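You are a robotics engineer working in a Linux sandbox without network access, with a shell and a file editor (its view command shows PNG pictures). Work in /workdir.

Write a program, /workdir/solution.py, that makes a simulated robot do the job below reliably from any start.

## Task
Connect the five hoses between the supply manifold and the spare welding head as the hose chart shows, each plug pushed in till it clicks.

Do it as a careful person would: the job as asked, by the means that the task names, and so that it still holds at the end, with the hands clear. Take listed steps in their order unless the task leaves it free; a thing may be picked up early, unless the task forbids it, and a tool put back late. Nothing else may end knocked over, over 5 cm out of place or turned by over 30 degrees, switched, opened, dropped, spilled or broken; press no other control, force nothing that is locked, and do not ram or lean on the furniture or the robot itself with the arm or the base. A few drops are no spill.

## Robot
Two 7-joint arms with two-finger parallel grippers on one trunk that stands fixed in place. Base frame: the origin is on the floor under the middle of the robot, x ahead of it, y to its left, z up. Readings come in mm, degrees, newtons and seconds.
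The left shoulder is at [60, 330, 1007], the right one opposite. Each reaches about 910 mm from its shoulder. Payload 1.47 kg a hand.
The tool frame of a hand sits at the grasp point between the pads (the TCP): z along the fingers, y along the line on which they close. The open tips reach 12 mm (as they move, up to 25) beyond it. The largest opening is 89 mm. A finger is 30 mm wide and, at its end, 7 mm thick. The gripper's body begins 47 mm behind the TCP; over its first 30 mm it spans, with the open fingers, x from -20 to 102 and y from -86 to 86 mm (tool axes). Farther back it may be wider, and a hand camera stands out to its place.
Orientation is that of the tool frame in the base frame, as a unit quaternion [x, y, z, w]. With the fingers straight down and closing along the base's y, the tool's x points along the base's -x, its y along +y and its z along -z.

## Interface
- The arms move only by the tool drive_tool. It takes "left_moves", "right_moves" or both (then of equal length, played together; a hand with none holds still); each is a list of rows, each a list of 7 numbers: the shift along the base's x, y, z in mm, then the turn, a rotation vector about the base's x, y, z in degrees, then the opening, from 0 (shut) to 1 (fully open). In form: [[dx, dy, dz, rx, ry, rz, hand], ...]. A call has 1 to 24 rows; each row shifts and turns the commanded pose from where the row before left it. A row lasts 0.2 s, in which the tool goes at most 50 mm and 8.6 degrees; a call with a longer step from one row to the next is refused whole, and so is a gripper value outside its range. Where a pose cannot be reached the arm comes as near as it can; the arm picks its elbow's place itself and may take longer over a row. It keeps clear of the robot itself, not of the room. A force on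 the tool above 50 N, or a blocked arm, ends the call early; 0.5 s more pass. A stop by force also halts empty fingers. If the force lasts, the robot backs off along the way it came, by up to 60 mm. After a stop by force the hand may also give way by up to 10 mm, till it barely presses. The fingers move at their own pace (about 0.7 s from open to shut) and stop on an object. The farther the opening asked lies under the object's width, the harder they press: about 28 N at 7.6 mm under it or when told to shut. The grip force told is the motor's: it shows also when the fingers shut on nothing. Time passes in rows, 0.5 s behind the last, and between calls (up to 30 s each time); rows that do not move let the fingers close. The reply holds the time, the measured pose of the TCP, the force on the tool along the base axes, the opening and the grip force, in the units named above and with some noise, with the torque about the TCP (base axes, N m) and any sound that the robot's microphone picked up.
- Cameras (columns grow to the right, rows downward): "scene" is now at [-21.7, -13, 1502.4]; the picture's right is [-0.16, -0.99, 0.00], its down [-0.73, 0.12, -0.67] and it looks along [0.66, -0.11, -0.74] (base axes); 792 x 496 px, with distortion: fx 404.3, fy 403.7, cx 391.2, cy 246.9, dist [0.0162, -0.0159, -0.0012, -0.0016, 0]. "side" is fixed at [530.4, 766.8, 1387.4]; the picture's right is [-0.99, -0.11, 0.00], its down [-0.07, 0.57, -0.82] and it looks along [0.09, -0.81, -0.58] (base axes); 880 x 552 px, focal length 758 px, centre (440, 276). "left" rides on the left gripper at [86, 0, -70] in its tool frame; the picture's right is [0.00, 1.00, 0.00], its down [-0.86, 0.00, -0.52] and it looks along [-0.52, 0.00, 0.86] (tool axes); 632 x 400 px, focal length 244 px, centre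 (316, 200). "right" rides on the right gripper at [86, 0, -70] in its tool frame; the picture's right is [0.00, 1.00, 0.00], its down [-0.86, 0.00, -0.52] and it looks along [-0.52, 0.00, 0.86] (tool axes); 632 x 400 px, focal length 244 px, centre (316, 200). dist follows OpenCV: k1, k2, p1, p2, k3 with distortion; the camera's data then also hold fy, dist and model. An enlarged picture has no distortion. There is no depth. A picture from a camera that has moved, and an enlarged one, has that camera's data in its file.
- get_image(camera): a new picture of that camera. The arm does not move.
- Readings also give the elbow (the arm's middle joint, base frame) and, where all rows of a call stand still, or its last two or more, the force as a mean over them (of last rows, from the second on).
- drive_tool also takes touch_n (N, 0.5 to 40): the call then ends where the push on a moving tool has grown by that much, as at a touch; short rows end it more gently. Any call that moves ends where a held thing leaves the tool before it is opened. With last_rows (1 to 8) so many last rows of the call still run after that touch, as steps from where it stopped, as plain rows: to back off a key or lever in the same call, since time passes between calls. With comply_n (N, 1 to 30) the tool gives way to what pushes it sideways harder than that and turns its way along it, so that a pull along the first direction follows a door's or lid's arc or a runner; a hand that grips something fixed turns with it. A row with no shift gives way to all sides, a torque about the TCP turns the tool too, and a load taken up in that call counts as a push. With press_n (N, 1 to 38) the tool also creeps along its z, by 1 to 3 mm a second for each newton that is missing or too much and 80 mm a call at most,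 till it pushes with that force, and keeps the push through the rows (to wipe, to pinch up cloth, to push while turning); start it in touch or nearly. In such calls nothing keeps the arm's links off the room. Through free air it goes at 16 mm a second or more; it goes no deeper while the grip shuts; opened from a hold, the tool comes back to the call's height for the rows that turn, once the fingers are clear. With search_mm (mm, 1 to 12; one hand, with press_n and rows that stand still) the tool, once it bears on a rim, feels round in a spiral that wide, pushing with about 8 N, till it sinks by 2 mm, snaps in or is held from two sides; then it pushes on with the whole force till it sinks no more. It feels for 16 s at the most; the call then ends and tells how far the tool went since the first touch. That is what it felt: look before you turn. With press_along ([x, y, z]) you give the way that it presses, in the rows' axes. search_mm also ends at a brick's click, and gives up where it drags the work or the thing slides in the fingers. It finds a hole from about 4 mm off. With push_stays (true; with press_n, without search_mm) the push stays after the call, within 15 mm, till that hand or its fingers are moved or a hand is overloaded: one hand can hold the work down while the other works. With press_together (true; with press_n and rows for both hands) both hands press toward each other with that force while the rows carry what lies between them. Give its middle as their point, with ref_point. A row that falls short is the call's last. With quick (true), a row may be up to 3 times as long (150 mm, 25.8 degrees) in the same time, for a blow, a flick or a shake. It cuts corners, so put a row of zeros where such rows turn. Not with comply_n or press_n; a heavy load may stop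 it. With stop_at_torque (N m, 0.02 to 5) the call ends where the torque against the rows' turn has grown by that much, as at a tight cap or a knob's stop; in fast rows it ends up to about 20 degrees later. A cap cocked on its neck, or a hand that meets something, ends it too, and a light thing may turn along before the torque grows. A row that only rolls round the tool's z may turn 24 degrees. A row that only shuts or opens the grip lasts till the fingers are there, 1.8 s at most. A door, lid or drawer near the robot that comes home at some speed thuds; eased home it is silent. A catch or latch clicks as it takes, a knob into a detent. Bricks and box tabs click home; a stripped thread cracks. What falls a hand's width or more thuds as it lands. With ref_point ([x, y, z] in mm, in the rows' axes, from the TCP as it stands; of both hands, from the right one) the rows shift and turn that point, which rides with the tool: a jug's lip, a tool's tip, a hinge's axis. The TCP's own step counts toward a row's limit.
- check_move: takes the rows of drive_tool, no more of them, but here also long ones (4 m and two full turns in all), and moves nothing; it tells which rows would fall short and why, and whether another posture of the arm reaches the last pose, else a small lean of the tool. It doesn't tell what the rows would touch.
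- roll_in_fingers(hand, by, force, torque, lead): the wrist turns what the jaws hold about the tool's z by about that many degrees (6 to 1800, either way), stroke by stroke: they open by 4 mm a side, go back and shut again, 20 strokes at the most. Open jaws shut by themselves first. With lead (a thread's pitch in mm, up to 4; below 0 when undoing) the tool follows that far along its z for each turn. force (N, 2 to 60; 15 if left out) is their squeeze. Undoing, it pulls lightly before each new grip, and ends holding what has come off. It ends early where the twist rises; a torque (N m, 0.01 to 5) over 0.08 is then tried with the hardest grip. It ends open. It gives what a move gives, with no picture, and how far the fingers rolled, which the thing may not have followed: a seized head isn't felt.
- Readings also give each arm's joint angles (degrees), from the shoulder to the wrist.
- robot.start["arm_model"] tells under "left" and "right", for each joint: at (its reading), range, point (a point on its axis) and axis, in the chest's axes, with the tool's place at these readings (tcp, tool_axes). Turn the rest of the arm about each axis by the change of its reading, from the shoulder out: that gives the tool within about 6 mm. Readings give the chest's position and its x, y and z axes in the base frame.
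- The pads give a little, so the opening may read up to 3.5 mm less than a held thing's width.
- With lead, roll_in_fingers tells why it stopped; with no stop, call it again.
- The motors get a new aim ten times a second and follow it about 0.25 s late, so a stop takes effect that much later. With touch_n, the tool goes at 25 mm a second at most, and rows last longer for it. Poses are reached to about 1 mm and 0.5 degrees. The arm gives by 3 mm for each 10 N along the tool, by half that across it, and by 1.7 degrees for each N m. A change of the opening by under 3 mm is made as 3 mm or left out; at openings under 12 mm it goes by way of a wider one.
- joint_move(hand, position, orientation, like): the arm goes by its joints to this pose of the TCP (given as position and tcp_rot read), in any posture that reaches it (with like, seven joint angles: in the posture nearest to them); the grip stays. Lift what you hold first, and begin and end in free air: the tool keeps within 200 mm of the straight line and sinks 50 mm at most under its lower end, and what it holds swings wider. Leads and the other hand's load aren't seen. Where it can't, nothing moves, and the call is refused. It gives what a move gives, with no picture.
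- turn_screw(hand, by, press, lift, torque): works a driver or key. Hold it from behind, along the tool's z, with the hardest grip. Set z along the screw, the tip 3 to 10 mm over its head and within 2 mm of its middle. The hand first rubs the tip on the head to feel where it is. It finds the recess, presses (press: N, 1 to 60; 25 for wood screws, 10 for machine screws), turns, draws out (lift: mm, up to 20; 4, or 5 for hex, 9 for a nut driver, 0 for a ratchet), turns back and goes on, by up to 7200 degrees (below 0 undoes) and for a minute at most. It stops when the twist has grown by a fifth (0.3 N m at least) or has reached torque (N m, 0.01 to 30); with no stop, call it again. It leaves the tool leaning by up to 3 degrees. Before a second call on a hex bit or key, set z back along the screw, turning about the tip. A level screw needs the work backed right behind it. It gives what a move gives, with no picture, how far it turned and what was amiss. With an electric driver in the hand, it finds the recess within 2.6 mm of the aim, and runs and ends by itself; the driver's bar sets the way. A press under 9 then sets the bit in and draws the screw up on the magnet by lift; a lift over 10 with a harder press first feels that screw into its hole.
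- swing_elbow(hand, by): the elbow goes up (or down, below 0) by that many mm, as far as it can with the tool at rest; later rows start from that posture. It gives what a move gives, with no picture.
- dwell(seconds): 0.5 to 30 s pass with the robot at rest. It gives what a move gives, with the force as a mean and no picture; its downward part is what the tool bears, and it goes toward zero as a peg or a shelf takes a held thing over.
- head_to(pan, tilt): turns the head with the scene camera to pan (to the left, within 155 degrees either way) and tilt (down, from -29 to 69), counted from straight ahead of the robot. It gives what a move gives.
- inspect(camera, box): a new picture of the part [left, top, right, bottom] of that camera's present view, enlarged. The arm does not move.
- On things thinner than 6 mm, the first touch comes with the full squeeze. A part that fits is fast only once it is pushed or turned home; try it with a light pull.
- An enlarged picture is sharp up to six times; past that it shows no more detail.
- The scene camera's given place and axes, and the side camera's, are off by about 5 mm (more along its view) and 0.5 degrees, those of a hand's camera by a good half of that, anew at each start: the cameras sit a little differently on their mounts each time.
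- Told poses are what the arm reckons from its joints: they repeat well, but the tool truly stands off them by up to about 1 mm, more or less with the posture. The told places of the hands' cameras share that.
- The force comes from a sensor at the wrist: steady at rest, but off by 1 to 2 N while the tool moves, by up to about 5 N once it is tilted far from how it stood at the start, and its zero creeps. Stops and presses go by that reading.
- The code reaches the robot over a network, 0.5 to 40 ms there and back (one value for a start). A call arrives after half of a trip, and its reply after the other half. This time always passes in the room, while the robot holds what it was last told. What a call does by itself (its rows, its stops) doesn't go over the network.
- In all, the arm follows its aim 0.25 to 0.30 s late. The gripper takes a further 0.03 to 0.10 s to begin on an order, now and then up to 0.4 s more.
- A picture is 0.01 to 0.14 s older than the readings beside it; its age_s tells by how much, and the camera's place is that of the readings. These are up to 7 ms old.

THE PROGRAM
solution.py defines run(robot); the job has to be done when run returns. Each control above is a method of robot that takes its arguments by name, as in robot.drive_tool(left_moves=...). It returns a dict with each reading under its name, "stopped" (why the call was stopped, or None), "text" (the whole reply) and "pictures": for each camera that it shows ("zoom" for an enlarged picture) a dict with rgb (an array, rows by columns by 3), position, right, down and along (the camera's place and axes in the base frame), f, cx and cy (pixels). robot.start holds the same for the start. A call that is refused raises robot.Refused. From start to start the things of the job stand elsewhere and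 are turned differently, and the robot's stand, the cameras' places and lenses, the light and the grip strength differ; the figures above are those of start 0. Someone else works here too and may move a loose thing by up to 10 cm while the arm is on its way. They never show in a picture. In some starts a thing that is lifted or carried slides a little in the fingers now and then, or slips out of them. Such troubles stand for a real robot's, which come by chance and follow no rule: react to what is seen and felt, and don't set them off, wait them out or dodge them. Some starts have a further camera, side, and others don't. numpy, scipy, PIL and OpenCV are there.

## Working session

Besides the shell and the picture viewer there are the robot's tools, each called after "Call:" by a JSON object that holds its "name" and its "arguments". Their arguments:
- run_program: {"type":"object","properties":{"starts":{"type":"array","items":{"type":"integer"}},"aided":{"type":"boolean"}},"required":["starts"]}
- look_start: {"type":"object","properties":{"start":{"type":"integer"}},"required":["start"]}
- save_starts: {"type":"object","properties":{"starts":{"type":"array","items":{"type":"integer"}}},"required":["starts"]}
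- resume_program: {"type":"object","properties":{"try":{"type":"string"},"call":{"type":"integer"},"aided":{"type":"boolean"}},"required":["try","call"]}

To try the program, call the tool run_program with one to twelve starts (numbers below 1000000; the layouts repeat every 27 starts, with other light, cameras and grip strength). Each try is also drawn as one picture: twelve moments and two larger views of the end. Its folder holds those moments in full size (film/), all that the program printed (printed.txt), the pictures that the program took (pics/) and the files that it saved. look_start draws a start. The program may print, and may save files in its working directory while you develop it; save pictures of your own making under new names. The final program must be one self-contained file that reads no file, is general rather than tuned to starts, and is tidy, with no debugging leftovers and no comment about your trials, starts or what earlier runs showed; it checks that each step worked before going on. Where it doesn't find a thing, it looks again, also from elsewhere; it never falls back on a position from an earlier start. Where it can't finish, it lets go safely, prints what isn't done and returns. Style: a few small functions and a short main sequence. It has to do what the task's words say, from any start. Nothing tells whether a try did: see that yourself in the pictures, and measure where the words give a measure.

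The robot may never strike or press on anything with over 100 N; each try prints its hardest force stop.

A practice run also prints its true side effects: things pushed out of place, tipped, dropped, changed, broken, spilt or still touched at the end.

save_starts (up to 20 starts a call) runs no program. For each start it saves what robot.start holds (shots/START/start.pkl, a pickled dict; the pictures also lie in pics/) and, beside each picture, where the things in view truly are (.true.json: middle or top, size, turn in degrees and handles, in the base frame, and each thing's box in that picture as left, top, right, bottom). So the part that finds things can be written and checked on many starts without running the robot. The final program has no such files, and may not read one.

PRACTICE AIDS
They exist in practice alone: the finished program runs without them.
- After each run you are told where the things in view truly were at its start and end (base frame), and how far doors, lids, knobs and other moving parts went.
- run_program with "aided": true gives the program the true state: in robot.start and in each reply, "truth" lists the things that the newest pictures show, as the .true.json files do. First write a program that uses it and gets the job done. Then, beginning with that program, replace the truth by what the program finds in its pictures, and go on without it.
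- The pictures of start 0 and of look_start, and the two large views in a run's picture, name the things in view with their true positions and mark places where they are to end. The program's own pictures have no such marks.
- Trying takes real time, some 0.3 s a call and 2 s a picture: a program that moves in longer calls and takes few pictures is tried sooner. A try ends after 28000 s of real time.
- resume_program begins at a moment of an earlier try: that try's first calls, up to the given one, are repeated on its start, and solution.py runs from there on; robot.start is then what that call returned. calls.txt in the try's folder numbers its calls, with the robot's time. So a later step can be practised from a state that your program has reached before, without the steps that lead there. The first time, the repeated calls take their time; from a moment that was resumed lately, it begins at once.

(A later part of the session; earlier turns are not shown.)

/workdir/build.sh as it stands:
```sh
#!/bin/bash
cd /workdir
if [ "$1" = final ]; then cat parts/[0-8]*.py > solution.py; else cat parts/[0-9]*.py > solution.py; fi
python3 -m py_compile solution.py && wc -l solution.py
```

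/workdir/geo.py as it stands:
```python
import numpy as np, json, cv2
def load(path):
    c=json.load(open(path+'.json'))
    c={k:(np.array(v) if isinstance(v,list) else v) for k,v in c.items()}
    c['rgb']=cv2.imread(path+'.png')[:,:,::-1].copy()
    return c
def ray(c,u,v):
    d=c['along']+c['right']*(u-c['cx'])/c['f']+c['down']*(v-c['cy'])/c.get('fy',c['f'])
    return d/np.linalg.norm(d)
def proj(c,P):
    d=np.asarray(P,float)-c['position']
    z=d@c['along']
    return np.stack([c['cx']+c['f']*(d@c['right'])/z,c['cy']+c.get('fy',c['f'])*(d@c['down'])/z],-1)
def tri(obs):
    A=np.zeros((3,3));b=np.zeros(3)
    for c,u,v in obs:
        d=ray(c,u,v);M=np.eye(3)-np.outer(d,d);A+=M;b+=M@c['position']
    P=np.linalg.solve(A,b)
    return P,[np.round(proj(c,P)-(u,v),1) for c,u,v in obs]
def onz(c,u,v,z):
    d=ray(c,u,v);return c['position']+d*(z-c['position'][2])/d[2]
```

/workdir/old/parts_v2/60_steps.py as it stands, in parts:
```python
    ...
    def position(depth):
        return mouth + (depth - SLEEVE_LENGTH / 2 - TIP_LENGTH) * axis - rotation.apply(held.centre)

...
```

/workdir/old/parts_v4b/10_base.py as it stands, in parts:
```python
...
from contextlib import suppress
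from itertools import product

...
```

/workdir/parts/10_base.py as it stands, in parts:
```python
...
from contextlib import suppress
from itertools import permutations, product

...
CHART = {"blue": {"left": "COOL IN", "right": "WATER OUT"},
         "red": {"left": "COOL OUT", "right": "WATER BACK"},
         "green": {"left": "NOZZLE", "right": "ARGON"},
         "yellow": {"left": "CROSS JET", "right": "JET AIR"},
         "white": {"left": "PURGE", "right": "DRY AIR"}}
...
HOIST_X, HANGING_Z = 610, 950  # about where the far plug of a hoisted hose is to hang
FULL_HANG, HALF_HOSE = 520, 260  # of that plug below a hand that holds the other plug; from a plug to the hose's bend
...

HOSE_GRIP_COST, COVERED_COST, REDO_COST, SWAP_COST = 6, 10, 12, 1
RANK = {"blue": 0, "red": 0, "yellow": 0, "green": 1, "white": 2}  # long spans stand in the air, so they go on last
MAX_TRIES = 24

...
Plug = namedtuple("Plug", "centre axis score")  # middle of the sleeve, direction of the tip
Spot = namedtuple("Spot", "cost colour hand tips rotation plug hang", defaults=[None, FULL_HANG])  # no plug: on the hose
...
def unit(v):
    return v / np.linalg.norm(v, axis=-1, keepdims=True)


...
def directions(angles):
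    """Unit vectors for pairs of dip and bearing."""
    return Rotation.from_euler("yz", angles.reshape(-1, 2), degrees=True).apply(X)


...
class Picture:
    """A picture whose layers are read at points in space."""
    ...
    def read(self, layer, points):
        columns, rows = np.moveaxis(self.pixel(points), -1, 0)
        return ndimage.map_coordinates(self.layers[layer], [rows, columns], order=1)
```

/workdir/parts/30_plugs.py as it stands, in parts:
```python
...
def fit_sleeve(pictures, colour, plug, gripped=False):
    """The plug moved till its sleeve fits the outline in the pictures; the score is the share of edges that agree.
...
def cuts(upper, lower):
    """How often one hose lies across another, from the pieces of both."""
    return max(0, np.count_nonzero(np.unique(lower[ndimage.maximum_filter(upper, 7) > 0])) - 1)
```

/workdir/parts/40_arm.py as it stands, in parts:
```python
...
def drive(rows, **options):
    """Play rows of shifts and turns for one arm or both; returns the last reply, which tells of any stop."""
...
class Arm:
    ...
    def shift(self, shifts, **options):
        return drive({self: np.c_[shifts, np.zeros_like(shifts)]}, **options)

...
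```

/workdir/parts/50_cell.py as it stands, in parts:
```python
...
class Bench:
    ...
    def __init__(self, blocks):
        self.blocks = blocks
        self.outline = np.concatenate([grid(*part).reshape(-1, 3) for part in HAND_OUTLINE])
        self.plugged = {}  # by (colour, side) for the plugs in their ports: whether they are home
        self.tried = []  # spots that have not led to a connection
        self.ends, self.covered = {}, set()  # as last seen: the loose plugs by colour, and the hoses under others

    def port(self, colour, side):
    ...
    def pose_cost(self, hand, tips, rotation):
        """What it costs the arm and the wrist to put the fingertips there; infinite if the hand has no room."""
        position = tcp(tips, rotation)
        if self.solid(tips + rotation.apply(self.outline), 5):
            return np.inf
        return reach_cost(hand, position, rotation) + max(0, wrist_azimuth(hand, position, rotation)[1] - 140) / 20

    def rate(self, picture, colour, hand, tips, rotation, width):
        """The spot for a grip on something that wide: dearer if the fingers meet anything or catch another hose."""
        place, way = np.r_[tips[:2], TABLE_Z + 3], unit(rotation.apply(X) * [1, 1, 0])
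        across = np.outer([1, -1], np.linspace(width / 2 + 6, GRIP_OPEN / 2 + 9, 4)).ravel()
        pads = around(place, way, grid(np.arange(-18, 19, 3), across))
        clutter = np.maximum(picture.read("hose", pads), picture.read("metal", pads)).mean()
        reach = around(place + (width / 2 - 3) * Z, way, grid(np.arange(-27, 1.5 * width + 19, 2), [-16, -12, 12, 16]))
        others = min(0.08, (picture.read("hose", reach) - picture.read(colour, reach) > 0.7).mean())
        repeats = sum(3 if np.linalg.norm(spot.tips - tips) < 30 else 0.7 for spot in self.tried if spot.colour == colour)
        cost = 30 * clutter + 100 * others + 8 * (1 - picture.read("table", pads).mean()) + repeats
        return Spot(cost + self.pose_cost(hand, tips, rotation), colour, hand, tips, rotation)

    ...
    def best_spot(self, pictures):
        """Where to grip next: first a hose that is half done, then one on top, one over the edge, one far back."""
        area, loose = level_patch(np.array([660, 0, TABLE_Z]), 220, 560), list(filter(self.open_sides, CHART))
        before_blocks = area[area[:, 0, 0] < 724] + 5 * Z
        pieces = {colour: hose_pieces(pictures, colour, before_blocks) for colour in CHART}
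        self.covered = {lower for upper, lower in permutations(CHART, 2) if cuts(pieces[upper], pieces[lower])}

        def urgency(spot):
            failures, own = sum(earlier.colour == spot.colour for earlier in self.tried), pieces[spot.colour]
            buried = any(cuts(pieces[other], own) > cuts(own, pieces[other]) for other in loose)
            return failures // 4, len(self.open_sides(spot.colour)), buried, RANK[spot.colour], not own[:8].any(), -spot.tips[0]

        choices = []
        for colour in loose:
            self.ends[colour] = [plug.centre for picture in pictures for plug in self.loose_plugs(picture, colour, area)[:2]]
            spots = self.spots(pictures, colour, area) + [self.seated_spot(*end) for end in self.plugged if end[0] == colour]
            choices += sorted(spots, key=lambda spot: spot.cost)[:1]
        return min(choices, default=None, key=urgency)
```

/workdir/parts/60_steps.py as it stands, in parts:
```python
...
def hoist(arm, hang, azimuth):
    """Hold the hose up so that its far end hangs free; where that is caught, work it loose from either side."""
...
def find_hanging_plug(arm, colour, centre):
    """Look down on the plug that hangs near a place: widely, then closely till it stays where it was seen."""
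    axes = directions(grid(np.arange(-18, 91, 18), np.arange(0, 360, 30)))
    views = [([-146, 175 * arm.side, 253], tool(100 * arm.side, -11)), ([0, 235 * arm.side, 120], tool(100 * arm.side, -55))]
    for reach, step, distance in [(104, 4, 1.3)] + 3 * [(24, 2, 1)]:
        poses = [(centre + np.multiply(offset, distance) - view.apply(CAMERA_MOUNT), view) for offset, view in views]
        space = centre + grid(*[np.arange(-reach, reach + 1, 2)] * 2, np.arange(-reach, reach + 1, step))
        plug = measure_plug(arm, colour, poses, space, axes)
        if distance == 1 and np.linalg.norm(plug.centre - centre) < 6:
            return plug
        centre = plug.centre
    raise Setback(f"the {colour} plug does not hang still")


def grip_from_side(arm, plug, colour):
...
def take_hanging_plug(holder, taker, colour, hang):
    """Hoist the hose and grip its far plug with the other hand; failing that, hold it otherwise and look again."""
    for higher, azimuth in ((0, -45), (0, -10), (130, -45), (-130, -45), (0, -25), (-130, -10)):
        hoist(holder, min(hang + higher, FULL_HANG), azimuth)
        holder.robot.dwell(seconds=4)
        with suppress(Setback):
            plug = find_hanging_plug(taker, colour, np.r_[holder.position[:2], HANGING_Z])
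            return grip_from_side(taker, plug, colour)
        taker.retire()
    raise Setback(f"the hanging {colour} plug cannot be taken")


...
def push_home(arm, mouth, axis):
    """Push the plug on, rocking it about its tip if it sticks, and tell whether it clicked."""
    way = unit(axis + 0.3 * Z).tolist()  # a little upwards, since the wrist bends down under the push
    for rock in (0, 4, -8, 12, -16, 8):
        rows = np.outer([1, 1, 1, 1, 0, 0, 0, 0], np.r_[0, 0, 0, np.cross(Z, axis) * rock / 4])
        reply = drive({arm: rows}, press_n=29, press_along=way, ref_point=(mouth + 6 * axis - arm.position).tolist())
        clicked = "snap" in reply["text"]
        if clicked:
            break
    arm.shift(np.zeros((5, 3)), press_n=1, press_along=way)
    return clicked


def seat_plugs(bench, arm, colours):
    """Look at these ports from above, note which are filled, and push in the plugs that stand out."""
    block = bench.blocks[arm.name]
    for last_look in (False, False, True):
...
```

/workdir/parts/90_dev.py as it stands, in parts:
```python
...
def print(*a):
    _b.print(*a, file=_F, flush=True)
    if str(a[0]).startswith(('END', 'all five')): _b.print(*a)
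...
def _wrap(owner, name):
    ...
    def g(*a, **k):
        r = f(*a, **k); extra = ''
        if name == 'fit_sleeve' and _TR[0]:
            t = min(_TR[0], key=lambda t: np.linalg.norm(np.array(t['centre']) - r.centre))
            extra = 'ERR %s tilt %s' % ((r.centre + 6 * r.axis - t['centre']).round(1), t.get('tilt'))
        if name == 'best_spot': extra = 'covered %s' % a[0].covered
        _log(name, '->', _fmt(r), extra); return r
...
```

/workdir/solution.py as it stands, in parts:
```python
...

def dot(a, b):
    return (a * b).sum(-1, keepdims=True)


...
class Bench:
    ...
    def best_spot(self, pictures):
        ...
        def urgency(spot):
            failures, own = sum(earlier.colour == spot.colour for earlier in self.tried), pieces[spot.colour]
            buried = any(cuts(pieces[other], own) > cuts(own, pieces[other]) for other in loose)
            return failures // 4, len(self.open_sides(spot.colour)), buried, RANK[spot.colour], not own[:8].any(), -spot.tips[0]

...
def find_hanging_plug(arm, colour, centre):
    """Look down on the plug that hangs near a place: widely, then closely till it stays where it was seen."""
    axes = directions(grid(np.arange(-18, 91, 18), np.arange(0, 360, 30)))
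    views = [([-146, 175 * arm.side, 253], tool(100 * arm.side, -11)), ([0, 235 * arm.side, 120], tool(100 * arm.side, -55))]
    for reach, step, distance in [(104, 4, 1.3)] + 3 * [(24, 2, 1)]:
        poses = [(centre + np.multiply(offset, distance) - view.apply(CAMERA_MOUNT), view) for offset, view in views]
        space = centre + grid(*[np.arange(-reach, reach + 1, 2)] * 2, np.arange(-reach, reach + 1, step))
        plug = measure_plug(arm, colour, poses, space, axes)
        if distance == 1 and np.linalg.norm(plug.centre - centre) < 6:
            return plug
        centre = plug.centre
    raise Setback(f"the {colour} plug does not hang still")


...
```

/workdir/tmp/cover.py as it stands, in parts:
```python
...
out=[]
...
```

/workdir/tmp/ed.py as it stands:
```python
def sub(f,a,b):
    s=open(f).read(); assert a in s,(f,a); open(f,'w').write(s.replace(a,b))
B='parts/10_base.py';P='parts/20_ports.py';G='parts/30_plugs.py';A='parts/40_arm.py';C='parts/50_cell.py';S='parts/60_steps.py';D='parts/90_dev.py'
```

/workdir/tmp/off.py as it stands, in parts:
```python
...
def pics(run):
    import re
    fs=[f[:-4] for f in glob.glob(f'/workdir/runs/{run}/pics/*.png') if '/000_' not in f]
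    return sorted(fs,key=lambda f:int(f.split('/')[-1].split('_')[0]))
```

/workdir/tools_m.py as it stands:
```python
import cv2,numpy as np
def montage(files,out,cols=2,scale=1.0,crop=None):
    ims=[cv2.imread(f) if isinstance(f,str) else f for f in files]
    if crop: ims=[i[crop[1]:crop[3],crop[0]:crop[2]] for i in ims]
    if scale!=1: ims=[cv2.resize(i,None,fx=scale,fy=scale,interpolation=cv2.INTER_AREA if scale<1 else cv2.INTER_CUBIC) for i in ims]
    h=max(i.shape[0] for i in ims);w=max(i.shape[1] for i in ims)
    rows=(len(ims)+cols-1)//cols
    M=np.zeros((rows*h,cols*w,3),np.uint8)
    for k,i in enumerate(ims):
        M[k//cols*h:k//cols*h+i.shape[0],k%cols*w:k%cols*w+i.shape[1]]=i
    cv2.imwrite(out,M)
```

```bash
cd /workdir && cp -r parts old/parts_v5 && cat > tmp/e1.py <<'E'
exec(open('tmp/ed.py').read())
sub(B,"MAX_TRIES = 24","MAX_TRIES = 40")
sub(B,"HOSE_GRIP_COST, COVERED_COST, REDO_COST, SWAP_COST = 6, 10, 12, 1","HOSE_GRIP_COST, COVERED_COST, HOOK_COST, REDO_COST, SWAP_COST = 6, 10, 12, 12, 1")
sub(S,'''    way = unit(axis + 0.3 * Z).tolist()  # a little upwards, since the wrist bends down under the push
    for rock in (0, 4, -8, 12, -16, 8):
        rows = np.outer([1, 1, 1, 1, 0, 0, 0, 0], np.r_[0, 0, 0, np.cross(Z, axis) * rock / 4])
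        reply = drive({arm: rows}, press_n=29, press_along=way, ref_point=(mouth + 6 * axis - arm.position).tolist())
        clicked = "snap" in reply["text"]
        if clicked:
            break
    arm.shift(np.zeros((5, 3)), press_n=1, press_along=way)
    return clicked
''','''    way = unit(axis + 0.3 * Z).tolist()  # a little upwards, since the wrist bends down under the push

    def press(rock, force):
        rows = np.outer([1, 1, 1, 1, 0, 0, 0, 0], np.r_[0, 0, 0, np.cross(Z, axis) * rock / 4])
        reply = drive({arm: rows}, press_n=force, press_along=way, ref_point=(mouth + 6 * axis - arm.position).tolist())
        return "snap" in reply["text"]

    for rock in (0, 4, -8, 12, -16, 8):
        clicked = press(rock, 29)
        if clicked:
            press(-rock / 2, 25)
            break
    return press(0, 1) or clicked
''')
sub(S,'''    for higher, azimuth in ((0, -45), (0, -10), (130, -45), (-130, -45), (0, -25), (-130, -10)):
        hoist(holder, min(hang + higher, FULL_HANG), azimuth)
        holder.robot.dwell(seconds=4)
        with suppress(Setback):
            plug = find_hanging_plug(taker, colour, np.r_[holder.position[:2], HANGING_Z])
            return grip_from_side(taker, plug, colour)
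''','''    for higher, azimuth in ((0, -45), (0, -45), (-130, -20), (130, -45), (0, -10), (-130, -45), (0, -70)):
        hoist(holder, min(hang + higher, FULL_HANG), azimuth)
        holder.robot.dwell(seconds=4)
        below = holder.position + (0 if holder.plug else 85) * holder.rotation.apply(Z)
        with suppress(Setback):
            plug = find_hanging_plug(taker, colour, np.r_[below[:2], HANGING_Z + 20])
            return grip_from_side(taker, plug, colour)
''')
sub(S,"[(104, 4, 1.3)]","[(124, 4, 1.35)]")
sub(C,'''        self.ends, self.covered = {}, set()  # as last seen: the loose plugs by colour, and the hoses under others
''','''        self.ends = {}  # by colour, where the loose plugs were last seen
        self.covered = {}  # by colour, for the hoses under others: their points, and the unbroken lengths these are on
''')
sub(C,'''    def rate(self''','''    def hooks(self, colour, point):
        """Whether another hose lies across this one between a point and the bend, where it would hang when lifted."""
        if colour not in self.covered or not self.ends[colour]:
            return False
        points, pieces = self.covered[colour]
        bend = np.linalg.norm(points - np.mean(self.ends[colour], 0), axis=1).argmax()
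        return pieces[np.linalg.norm(points - point, axis=1).argmin()] != pieces[bend]

    def rate(self''')
sub(C,"        return Spot(cost + self.pose_cost(hand, tips, rotation), colour, hand, tips, rotation)","        cost += HOOK_COST * self.hooks(colour, place) + self.pose_cost(hand, tips, rotation)\n        return Spot(cost, colour, hand, tips, rotation)")
sub(C,"self.covered = {lower for upper, lower in permutations(CHART, 2) if cuts(pieces[upper], pieces[lower])}","self.covered = {colour: (before_blocks[own > 0], own[own > 0]) for colour, own in pieces.items()\n                        if any(cuts(pieces[other], own) for other in CHART if other != colour)}")
sub(B,"from itertools import permutations, product","from itertools import product")
sub(D,"extra = 'covered %s' % a[0].covered","extra = 'covered %s' % list(a[0].covered)")
E
python3 tmp/e1.py && ./build.sh && head -20 tmp/survey.py && python3 tmp/t7.py 031 0:0 2:0 17:0 21:0 22:0,1 19:0 16:0 4:2
```

```text
1053 solution.py
import sys,re;sys.path.insert(0,'/workdir/tmp')
from off import *
runs={int(r.split('start')[1]):r.split('/')[-1] for r in sorted(glob.glob('runs/02[345]_start*'))}
def shifts(run):
    L=open(f'runs/{run}/log.txt').read().split('\n')
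    B=[np.array(re.search(r'\[(.*?)\]',l).group(1).split(),float) for l in L if 'fit_ports -> Block' in l]
    return [B[0]-B[1],B[2]-B[3]] if len(B)>=4 else [0,0]
def rect(f,d,Q):
    c=load(f);ax=np.array([c['right'],c['down'],c['along']]);o=np.array(c['position'])+d
    l=(Q-o)@ax.T;uv=(np.array([c['cx'],c['cy']])-.5+c['f']*l[...,:2]/l[...,2:]).astype(np.float32)
    return cv2.remap(cv2.GaussianBlur(np.asarray(c['rgb'])[...,::-1].copy(),(0,0),.6),uv[...,0],uv[...,1],cv2.INTER_LINEAR)
if __name__=='__main__':
    lo,hi=int(sys.argv[1]),int(sys.argv[2]);cols=3
    k=1900/cols/1040
    P=grid(np.arange(930,420,-1/k),np.arange(520,-520,-1/k),[745])[:,:,0];h=P.shape[1]//2
    out=[]
    for s in range(lo,hi):
        fs=pics(runs[s]);sh=shifts(runs[s])
        im=np.hstack([rect(fs[9],sh[0],P[:,:h]),rect(fs[10],sh[1],P[:,h:])]);im=np.clip(im*1.25,0,255).astype(np.uint8)
        cv2.putText(im,str(s),(3,im.shape[0]-5),0,.6,(255,255,255),1,cv2.LINE_AA);out.append(im)
```

View /workdir/tmp/a.png

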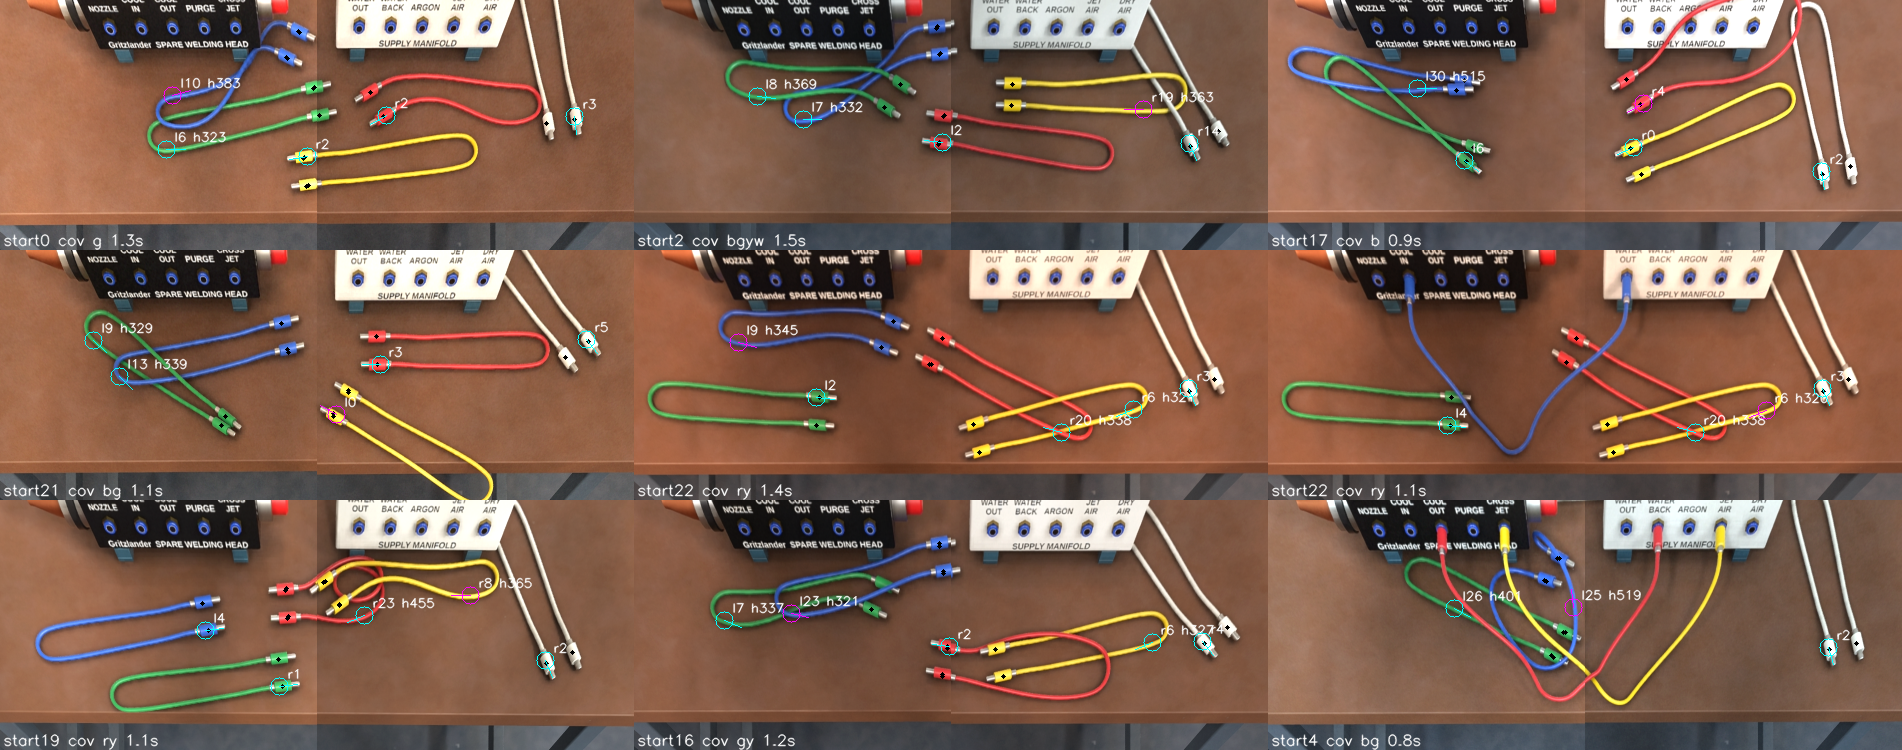

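```bash
cd /workdir && cat > tmp/e2.py <<'E'
exec(open('tmp/ed.py').read())
sub(C,'''        """Whether another hose lies across this one between a point and the bend, where it would hang when lifted."""''','''        """Whether the hose runs under another between a point and its bend, so that it would lift that one too."""''')
sub(C,'''        bend = np.linalg.norm(points - np.mean(self.ends[colour], 0), axis=1).argmax()
        return pieces[np.linalg.norm(points - point, axis=1).argmin()] != pieces[bend]
''','''        same = pieces == pieces[distance(points, point).argmin()]
        last = points[same][distance(points[same], np.mean(self.ends[colour], 0)).argmax()]
        return (distance(points[~same], last) < 25).any()
''')
sub(B,'''def dot(a, b):''','''def distance(a, b):
    return np.linalg.norm(a - b, axis=-1)


def dot(a, b):''')
sub(C,'''            buried = any(cuts(pieces[other], own) > cuts(own, pieces[other]) for other in loose)
''','''            hooks = self.hooks(spot.colour, spot.tips)
            buried = any(cuts(pieces[other], own) > (0 if hooks else cuts(own, pieces[other]))
                         for other in loose if other != spot.colour)
''')
s=open(S).read()
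s=s.replace("for reach, step, distance in","for reach, step, away in").replace("np.multiply(offset, distance)","np.multiply(offset, away)").replace("if distance == 1 and np.linalg.norm(plug.centre - centre) < 6","if away == 1 and distance(plug.centre, centre) < 6")
open(S,'w').write(s)
E
python3 tmp/e2.py && ./build.sh && grep -n "distance" solution.py | head -20 && python3 tmp/t7.py 031 0:0 2:0 17:0 21:0,2 22:1 19:0 16:0 4:2
```

```text
1060 solution.py
73:def distance(a, b):
554:        same = pieces == pieces[distance(points, point).argmin()]
555:        last = points[same][distance(points[same], np.mean(self.ends[colour], 0)).argmax()]
556:        return (distance(points[~same], last) < 25).any()
803:        if away == 1 and distance(plug.centre, centre) < 6:
850:    """Where the plug sits in the fingers now, in the tool's axes. One view tells little of its distance."""
```

View /workdir/tmp/a.png

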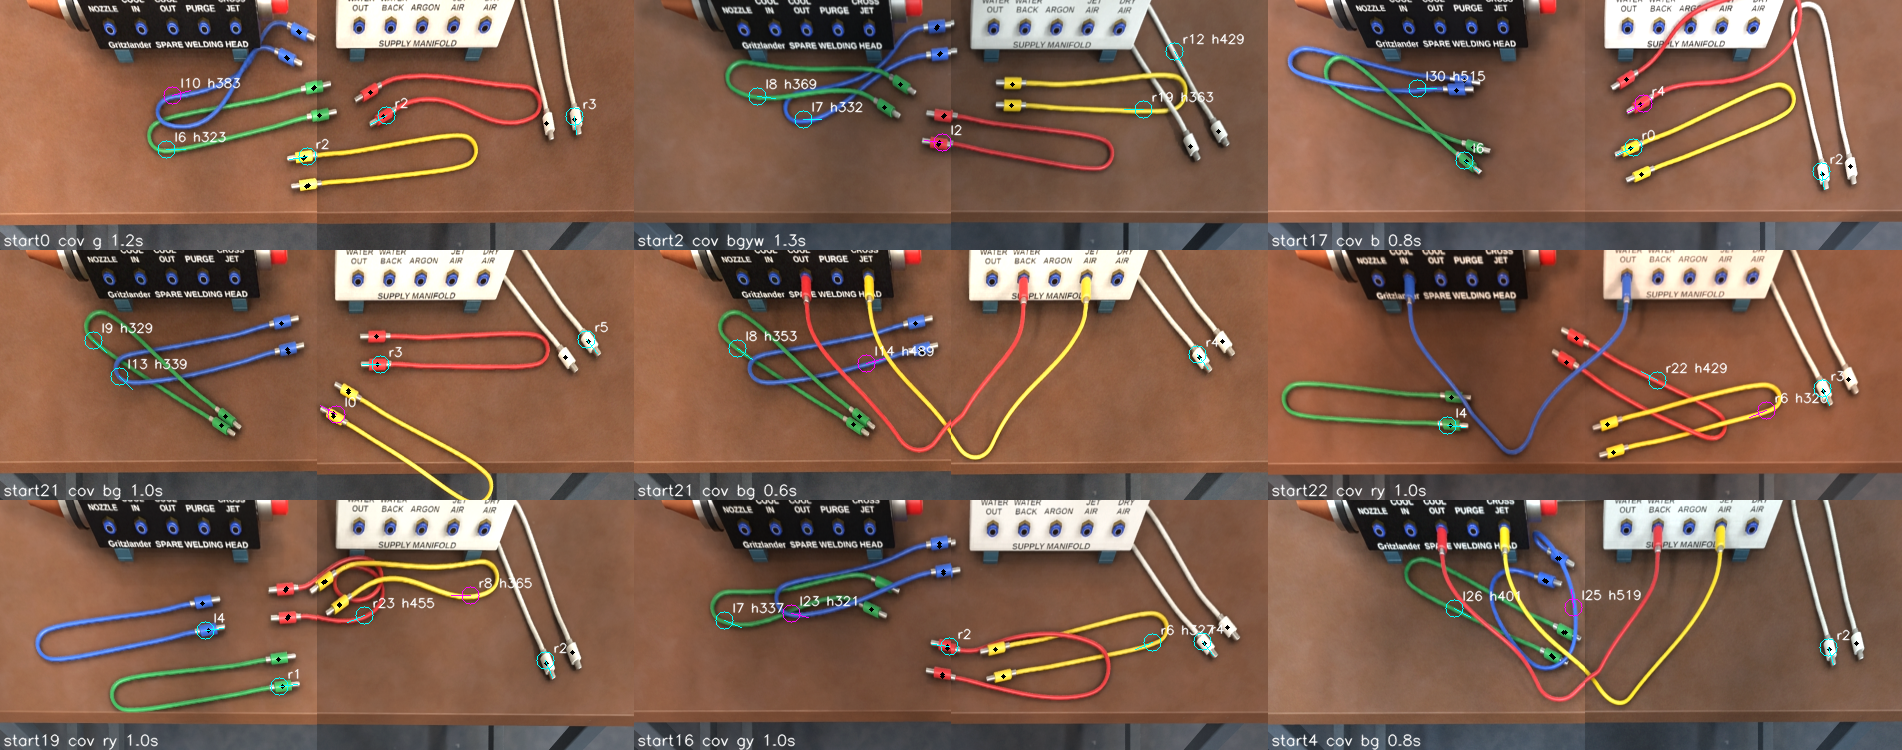

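```bash
cd /workdir && cat tmp/off.py | head -30; cat > tmp/t8.py <<'E'
import sys,re;sys.path.insert(0,'/workdir/tmp')
from off import *
from multiprocessing import Pool
A=[]
for run in sorted(glob.glob('runs/%s_start*'%sys.argv[1])):
    L=open(run+'/log.txt').read().split('\n');fs=pics(run[5:]);col=None
    for i,l in enumerate(L):
        m=re.search(r'best_spot -> Spot\(\S+ (\w+)',l)
        if m: col=m[1]
        if 'recheck_plug' in l:
            p=int(re.search(r' p(\d+)',L[i-2])[1]);m=re.search(r'Plug\(\[(.*?)\] yaw(\S+) pitch(\S+) (\S+)\) ERR \[(.*?)\] tilt (\S+)',L[i-1])
            A.append((run[5:],fs[p],col,np.array(m[1].split(),float),float(m[2]),float(m[3]),float(m[4]),m[6]))
def one(a):
    run,f,col,c,yaw,pitch,sc,tilt=a
    pic=Picture(load(f)); out=[]
    for d in (-30,-15,0,15,30):
        ax=directions(np.array([-pitch-d,yaw]))[0]
        out.append(fit_sleeve([pic],col,Plug(c,ax,1),gripped=True).score)
    return run[9:],col,tilt,np.round(out,2)
R=Pool(2).map(one,A)
for r in R:
    if r[3].argmax()!=2 and r[3].max()>r[3][2] or abs(float(r[2])-90)>5 or r[3][2]<0.8: print(*r)
print(len(R), np.mean([r[3] for r in R],0))
E
python3 tmp/t8.py 031
```

```text
import sys;sys.path.insert(0,'/workdir')
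import glob,json
from geo import load
from tools_m import montage
for f in sorted(glob.glob('/workdir/parts/[0-8]*.py')): exec(compile(open(f).read(),f,'exec'))
PAL={'blue':(255,80,0),'green':(0,220,0),'red':(0,0,255),'yellow':(0,230,230),'white':(255,255,255)}
def paint(p):
    o=sum(p.layers[k][...,None]*np.array(v) for k,v in PAL.items())
    return np.clip(o,0,255).astype(np.uint8)
def truth(s):
    T=[]
    for f in glob.glob(f'/workdir/shots/{s}/pics/*.true.json'):
        for t in json.load(open(f))['things']:
            if t['name'].endswith('plug') and (t['name'].split()[0],t['centre']) not in T: T.append((t['name'].split()[0],t['centre']))
    return T
def handpic(f,e=None):
    c=load(f);p=Picture(c)
    loc=np.array([[0,1,0],[-.8557,0,-.5174],[-.5174,0,.8557]])
    R=Rotation.from_matrix(p.axes.T@loc);pos=p.origin-R.apply([86,0,-70])
    if e is None: e=camera_error(p,pos,R,88.7)
    p.origin=p.origin+R.apply(e);p.rgb=c['rgb']
    return p,e
def rectify(p,P):
    return np.stack([p.read(k,P) for k in 'bgr'],-1).astype(np.uint8)
def drawplug(im,p,pl,col=(255,0,255),k=1):
    q=p.pixel(around(pl.centre,pl.axis,[(14,7),(-14,7),(-14,-7),(14,-7),(14,7),(14,0),(28,0)]))*k
    cv2.polylines(im,[(q*16).astype(np.int32)],False,col,1,cv2.LINE_AA,4)
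    cv2.putText(im,'%.2f'%pl.score,tuple(int(v) for v in q[-1]),0,.4,(255,255,255))
def drawpath(im,p,P,col=(0,0,0)):
    cv2.polylines(im,[(p.pixel(P)*16).astype(np.int32)],False,col,1,cv2.LINE_AA,4)
0 blue 80 [0.96 0.92 0.92 0.83 1.  ]
0 red 89 [0.83 1.   0.83 0.75 0.92]
0 white 90 [0.83 0.96 0.88 1.   1.  ]
0 white 90 [0.83 0.83 0.96 0.83 1.  ]
1 red 97 [0.67 0.67 0.75 0.75 1.  ]
1 white 90 [0.75 0.92 0.71 1.   1.  ]
1 white 91 [0.62 0.67 0.88 0.83 1.  ]
13 white 91 [0.25 0.83 0.92 0.96 0.92]
16 green 85 [0.88 0.88 0.96 1.   1.  ]
16 white 89 [0.67 0.71 0.83 1.   1.  ]
16 white 93 [0.83 0.62 0.79 1.   0.88]
17 red 91 [0.67 0.62 0.92 1.   0.96]
17 red 90 [0.67 0.62 0.83 0.79 1.  ]
17 green 91 [0.33 0.62 0.79 0.83 1.  ]
17 white 88 [0.83 0.88 0.96 1.   1.  ]
17 white 91 [0.79 0.83 0.88 1.   0.92]
19 white 93 [0.67 0.71 0.83 0.96 1.  ]
19 white 90 [0.75 0.83 0.88 1.   0.96]
21 yellow 93 [0.92 0.88 0.96 1.   1.  ]
21 white 91 [0.79 0.42 0.96 0.92 1.  ]
21 white 92 [0.79 0.79 0.92 1.   1.  ]
22 blue 92 [0.5  0.42 0.96 1.   1.  ]
22 yellow 121 [0.79 0.79 0.54 0.83 1.  ]
22 yellow 92 [0.92 0.83 0.92 1.   0.92]
22 green 89 [0.71 0.67 0.88 0.83 0.96]
22 white 89 [0.96 0.83 0.83 1.   1.  ]
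22 white 88 [0.71 0.71 0.62 0.79 1.  ]
22 white 89 [0.96 0.62 0.83 0.71 0.92]
22 white 88 [0.71 0.62 0.92 1.   0.96]
22 white 89 [0.83 0.88 0.96 1.   1.  ]
4 red 82 [0.92 0.96 1.   1.   1.  ]
4 blue 97 [0.79 0.58 0.83 1.   1.  ]
4 white 89 [0.83 0.46 0.17 0.96 1.  ]
4 white 91 [0.75 0.79 0.88 0.75 0.96]
5 red 90 [0.58 0.83 0.96 1.   1.  ]
5 yellow 93 [0.75 0.75 0.88 1.   0.88]
5 green 102 [0.92 0.67 0.71 0.92 0.88]
5 white 91 [0.79 0.75 0.75 1.   1.  ]
5 white 96 [0.83 0.79 0.79 1.   1.  ]
8 white 89 [0.75 0.88 0.96 1.   1.  ]
8 white 92 [0.79 0.71 0.96 0.92 1.  ]
122 [0.74942623 0.73139344 0.94844262 0.90795082 0.98270492]
```

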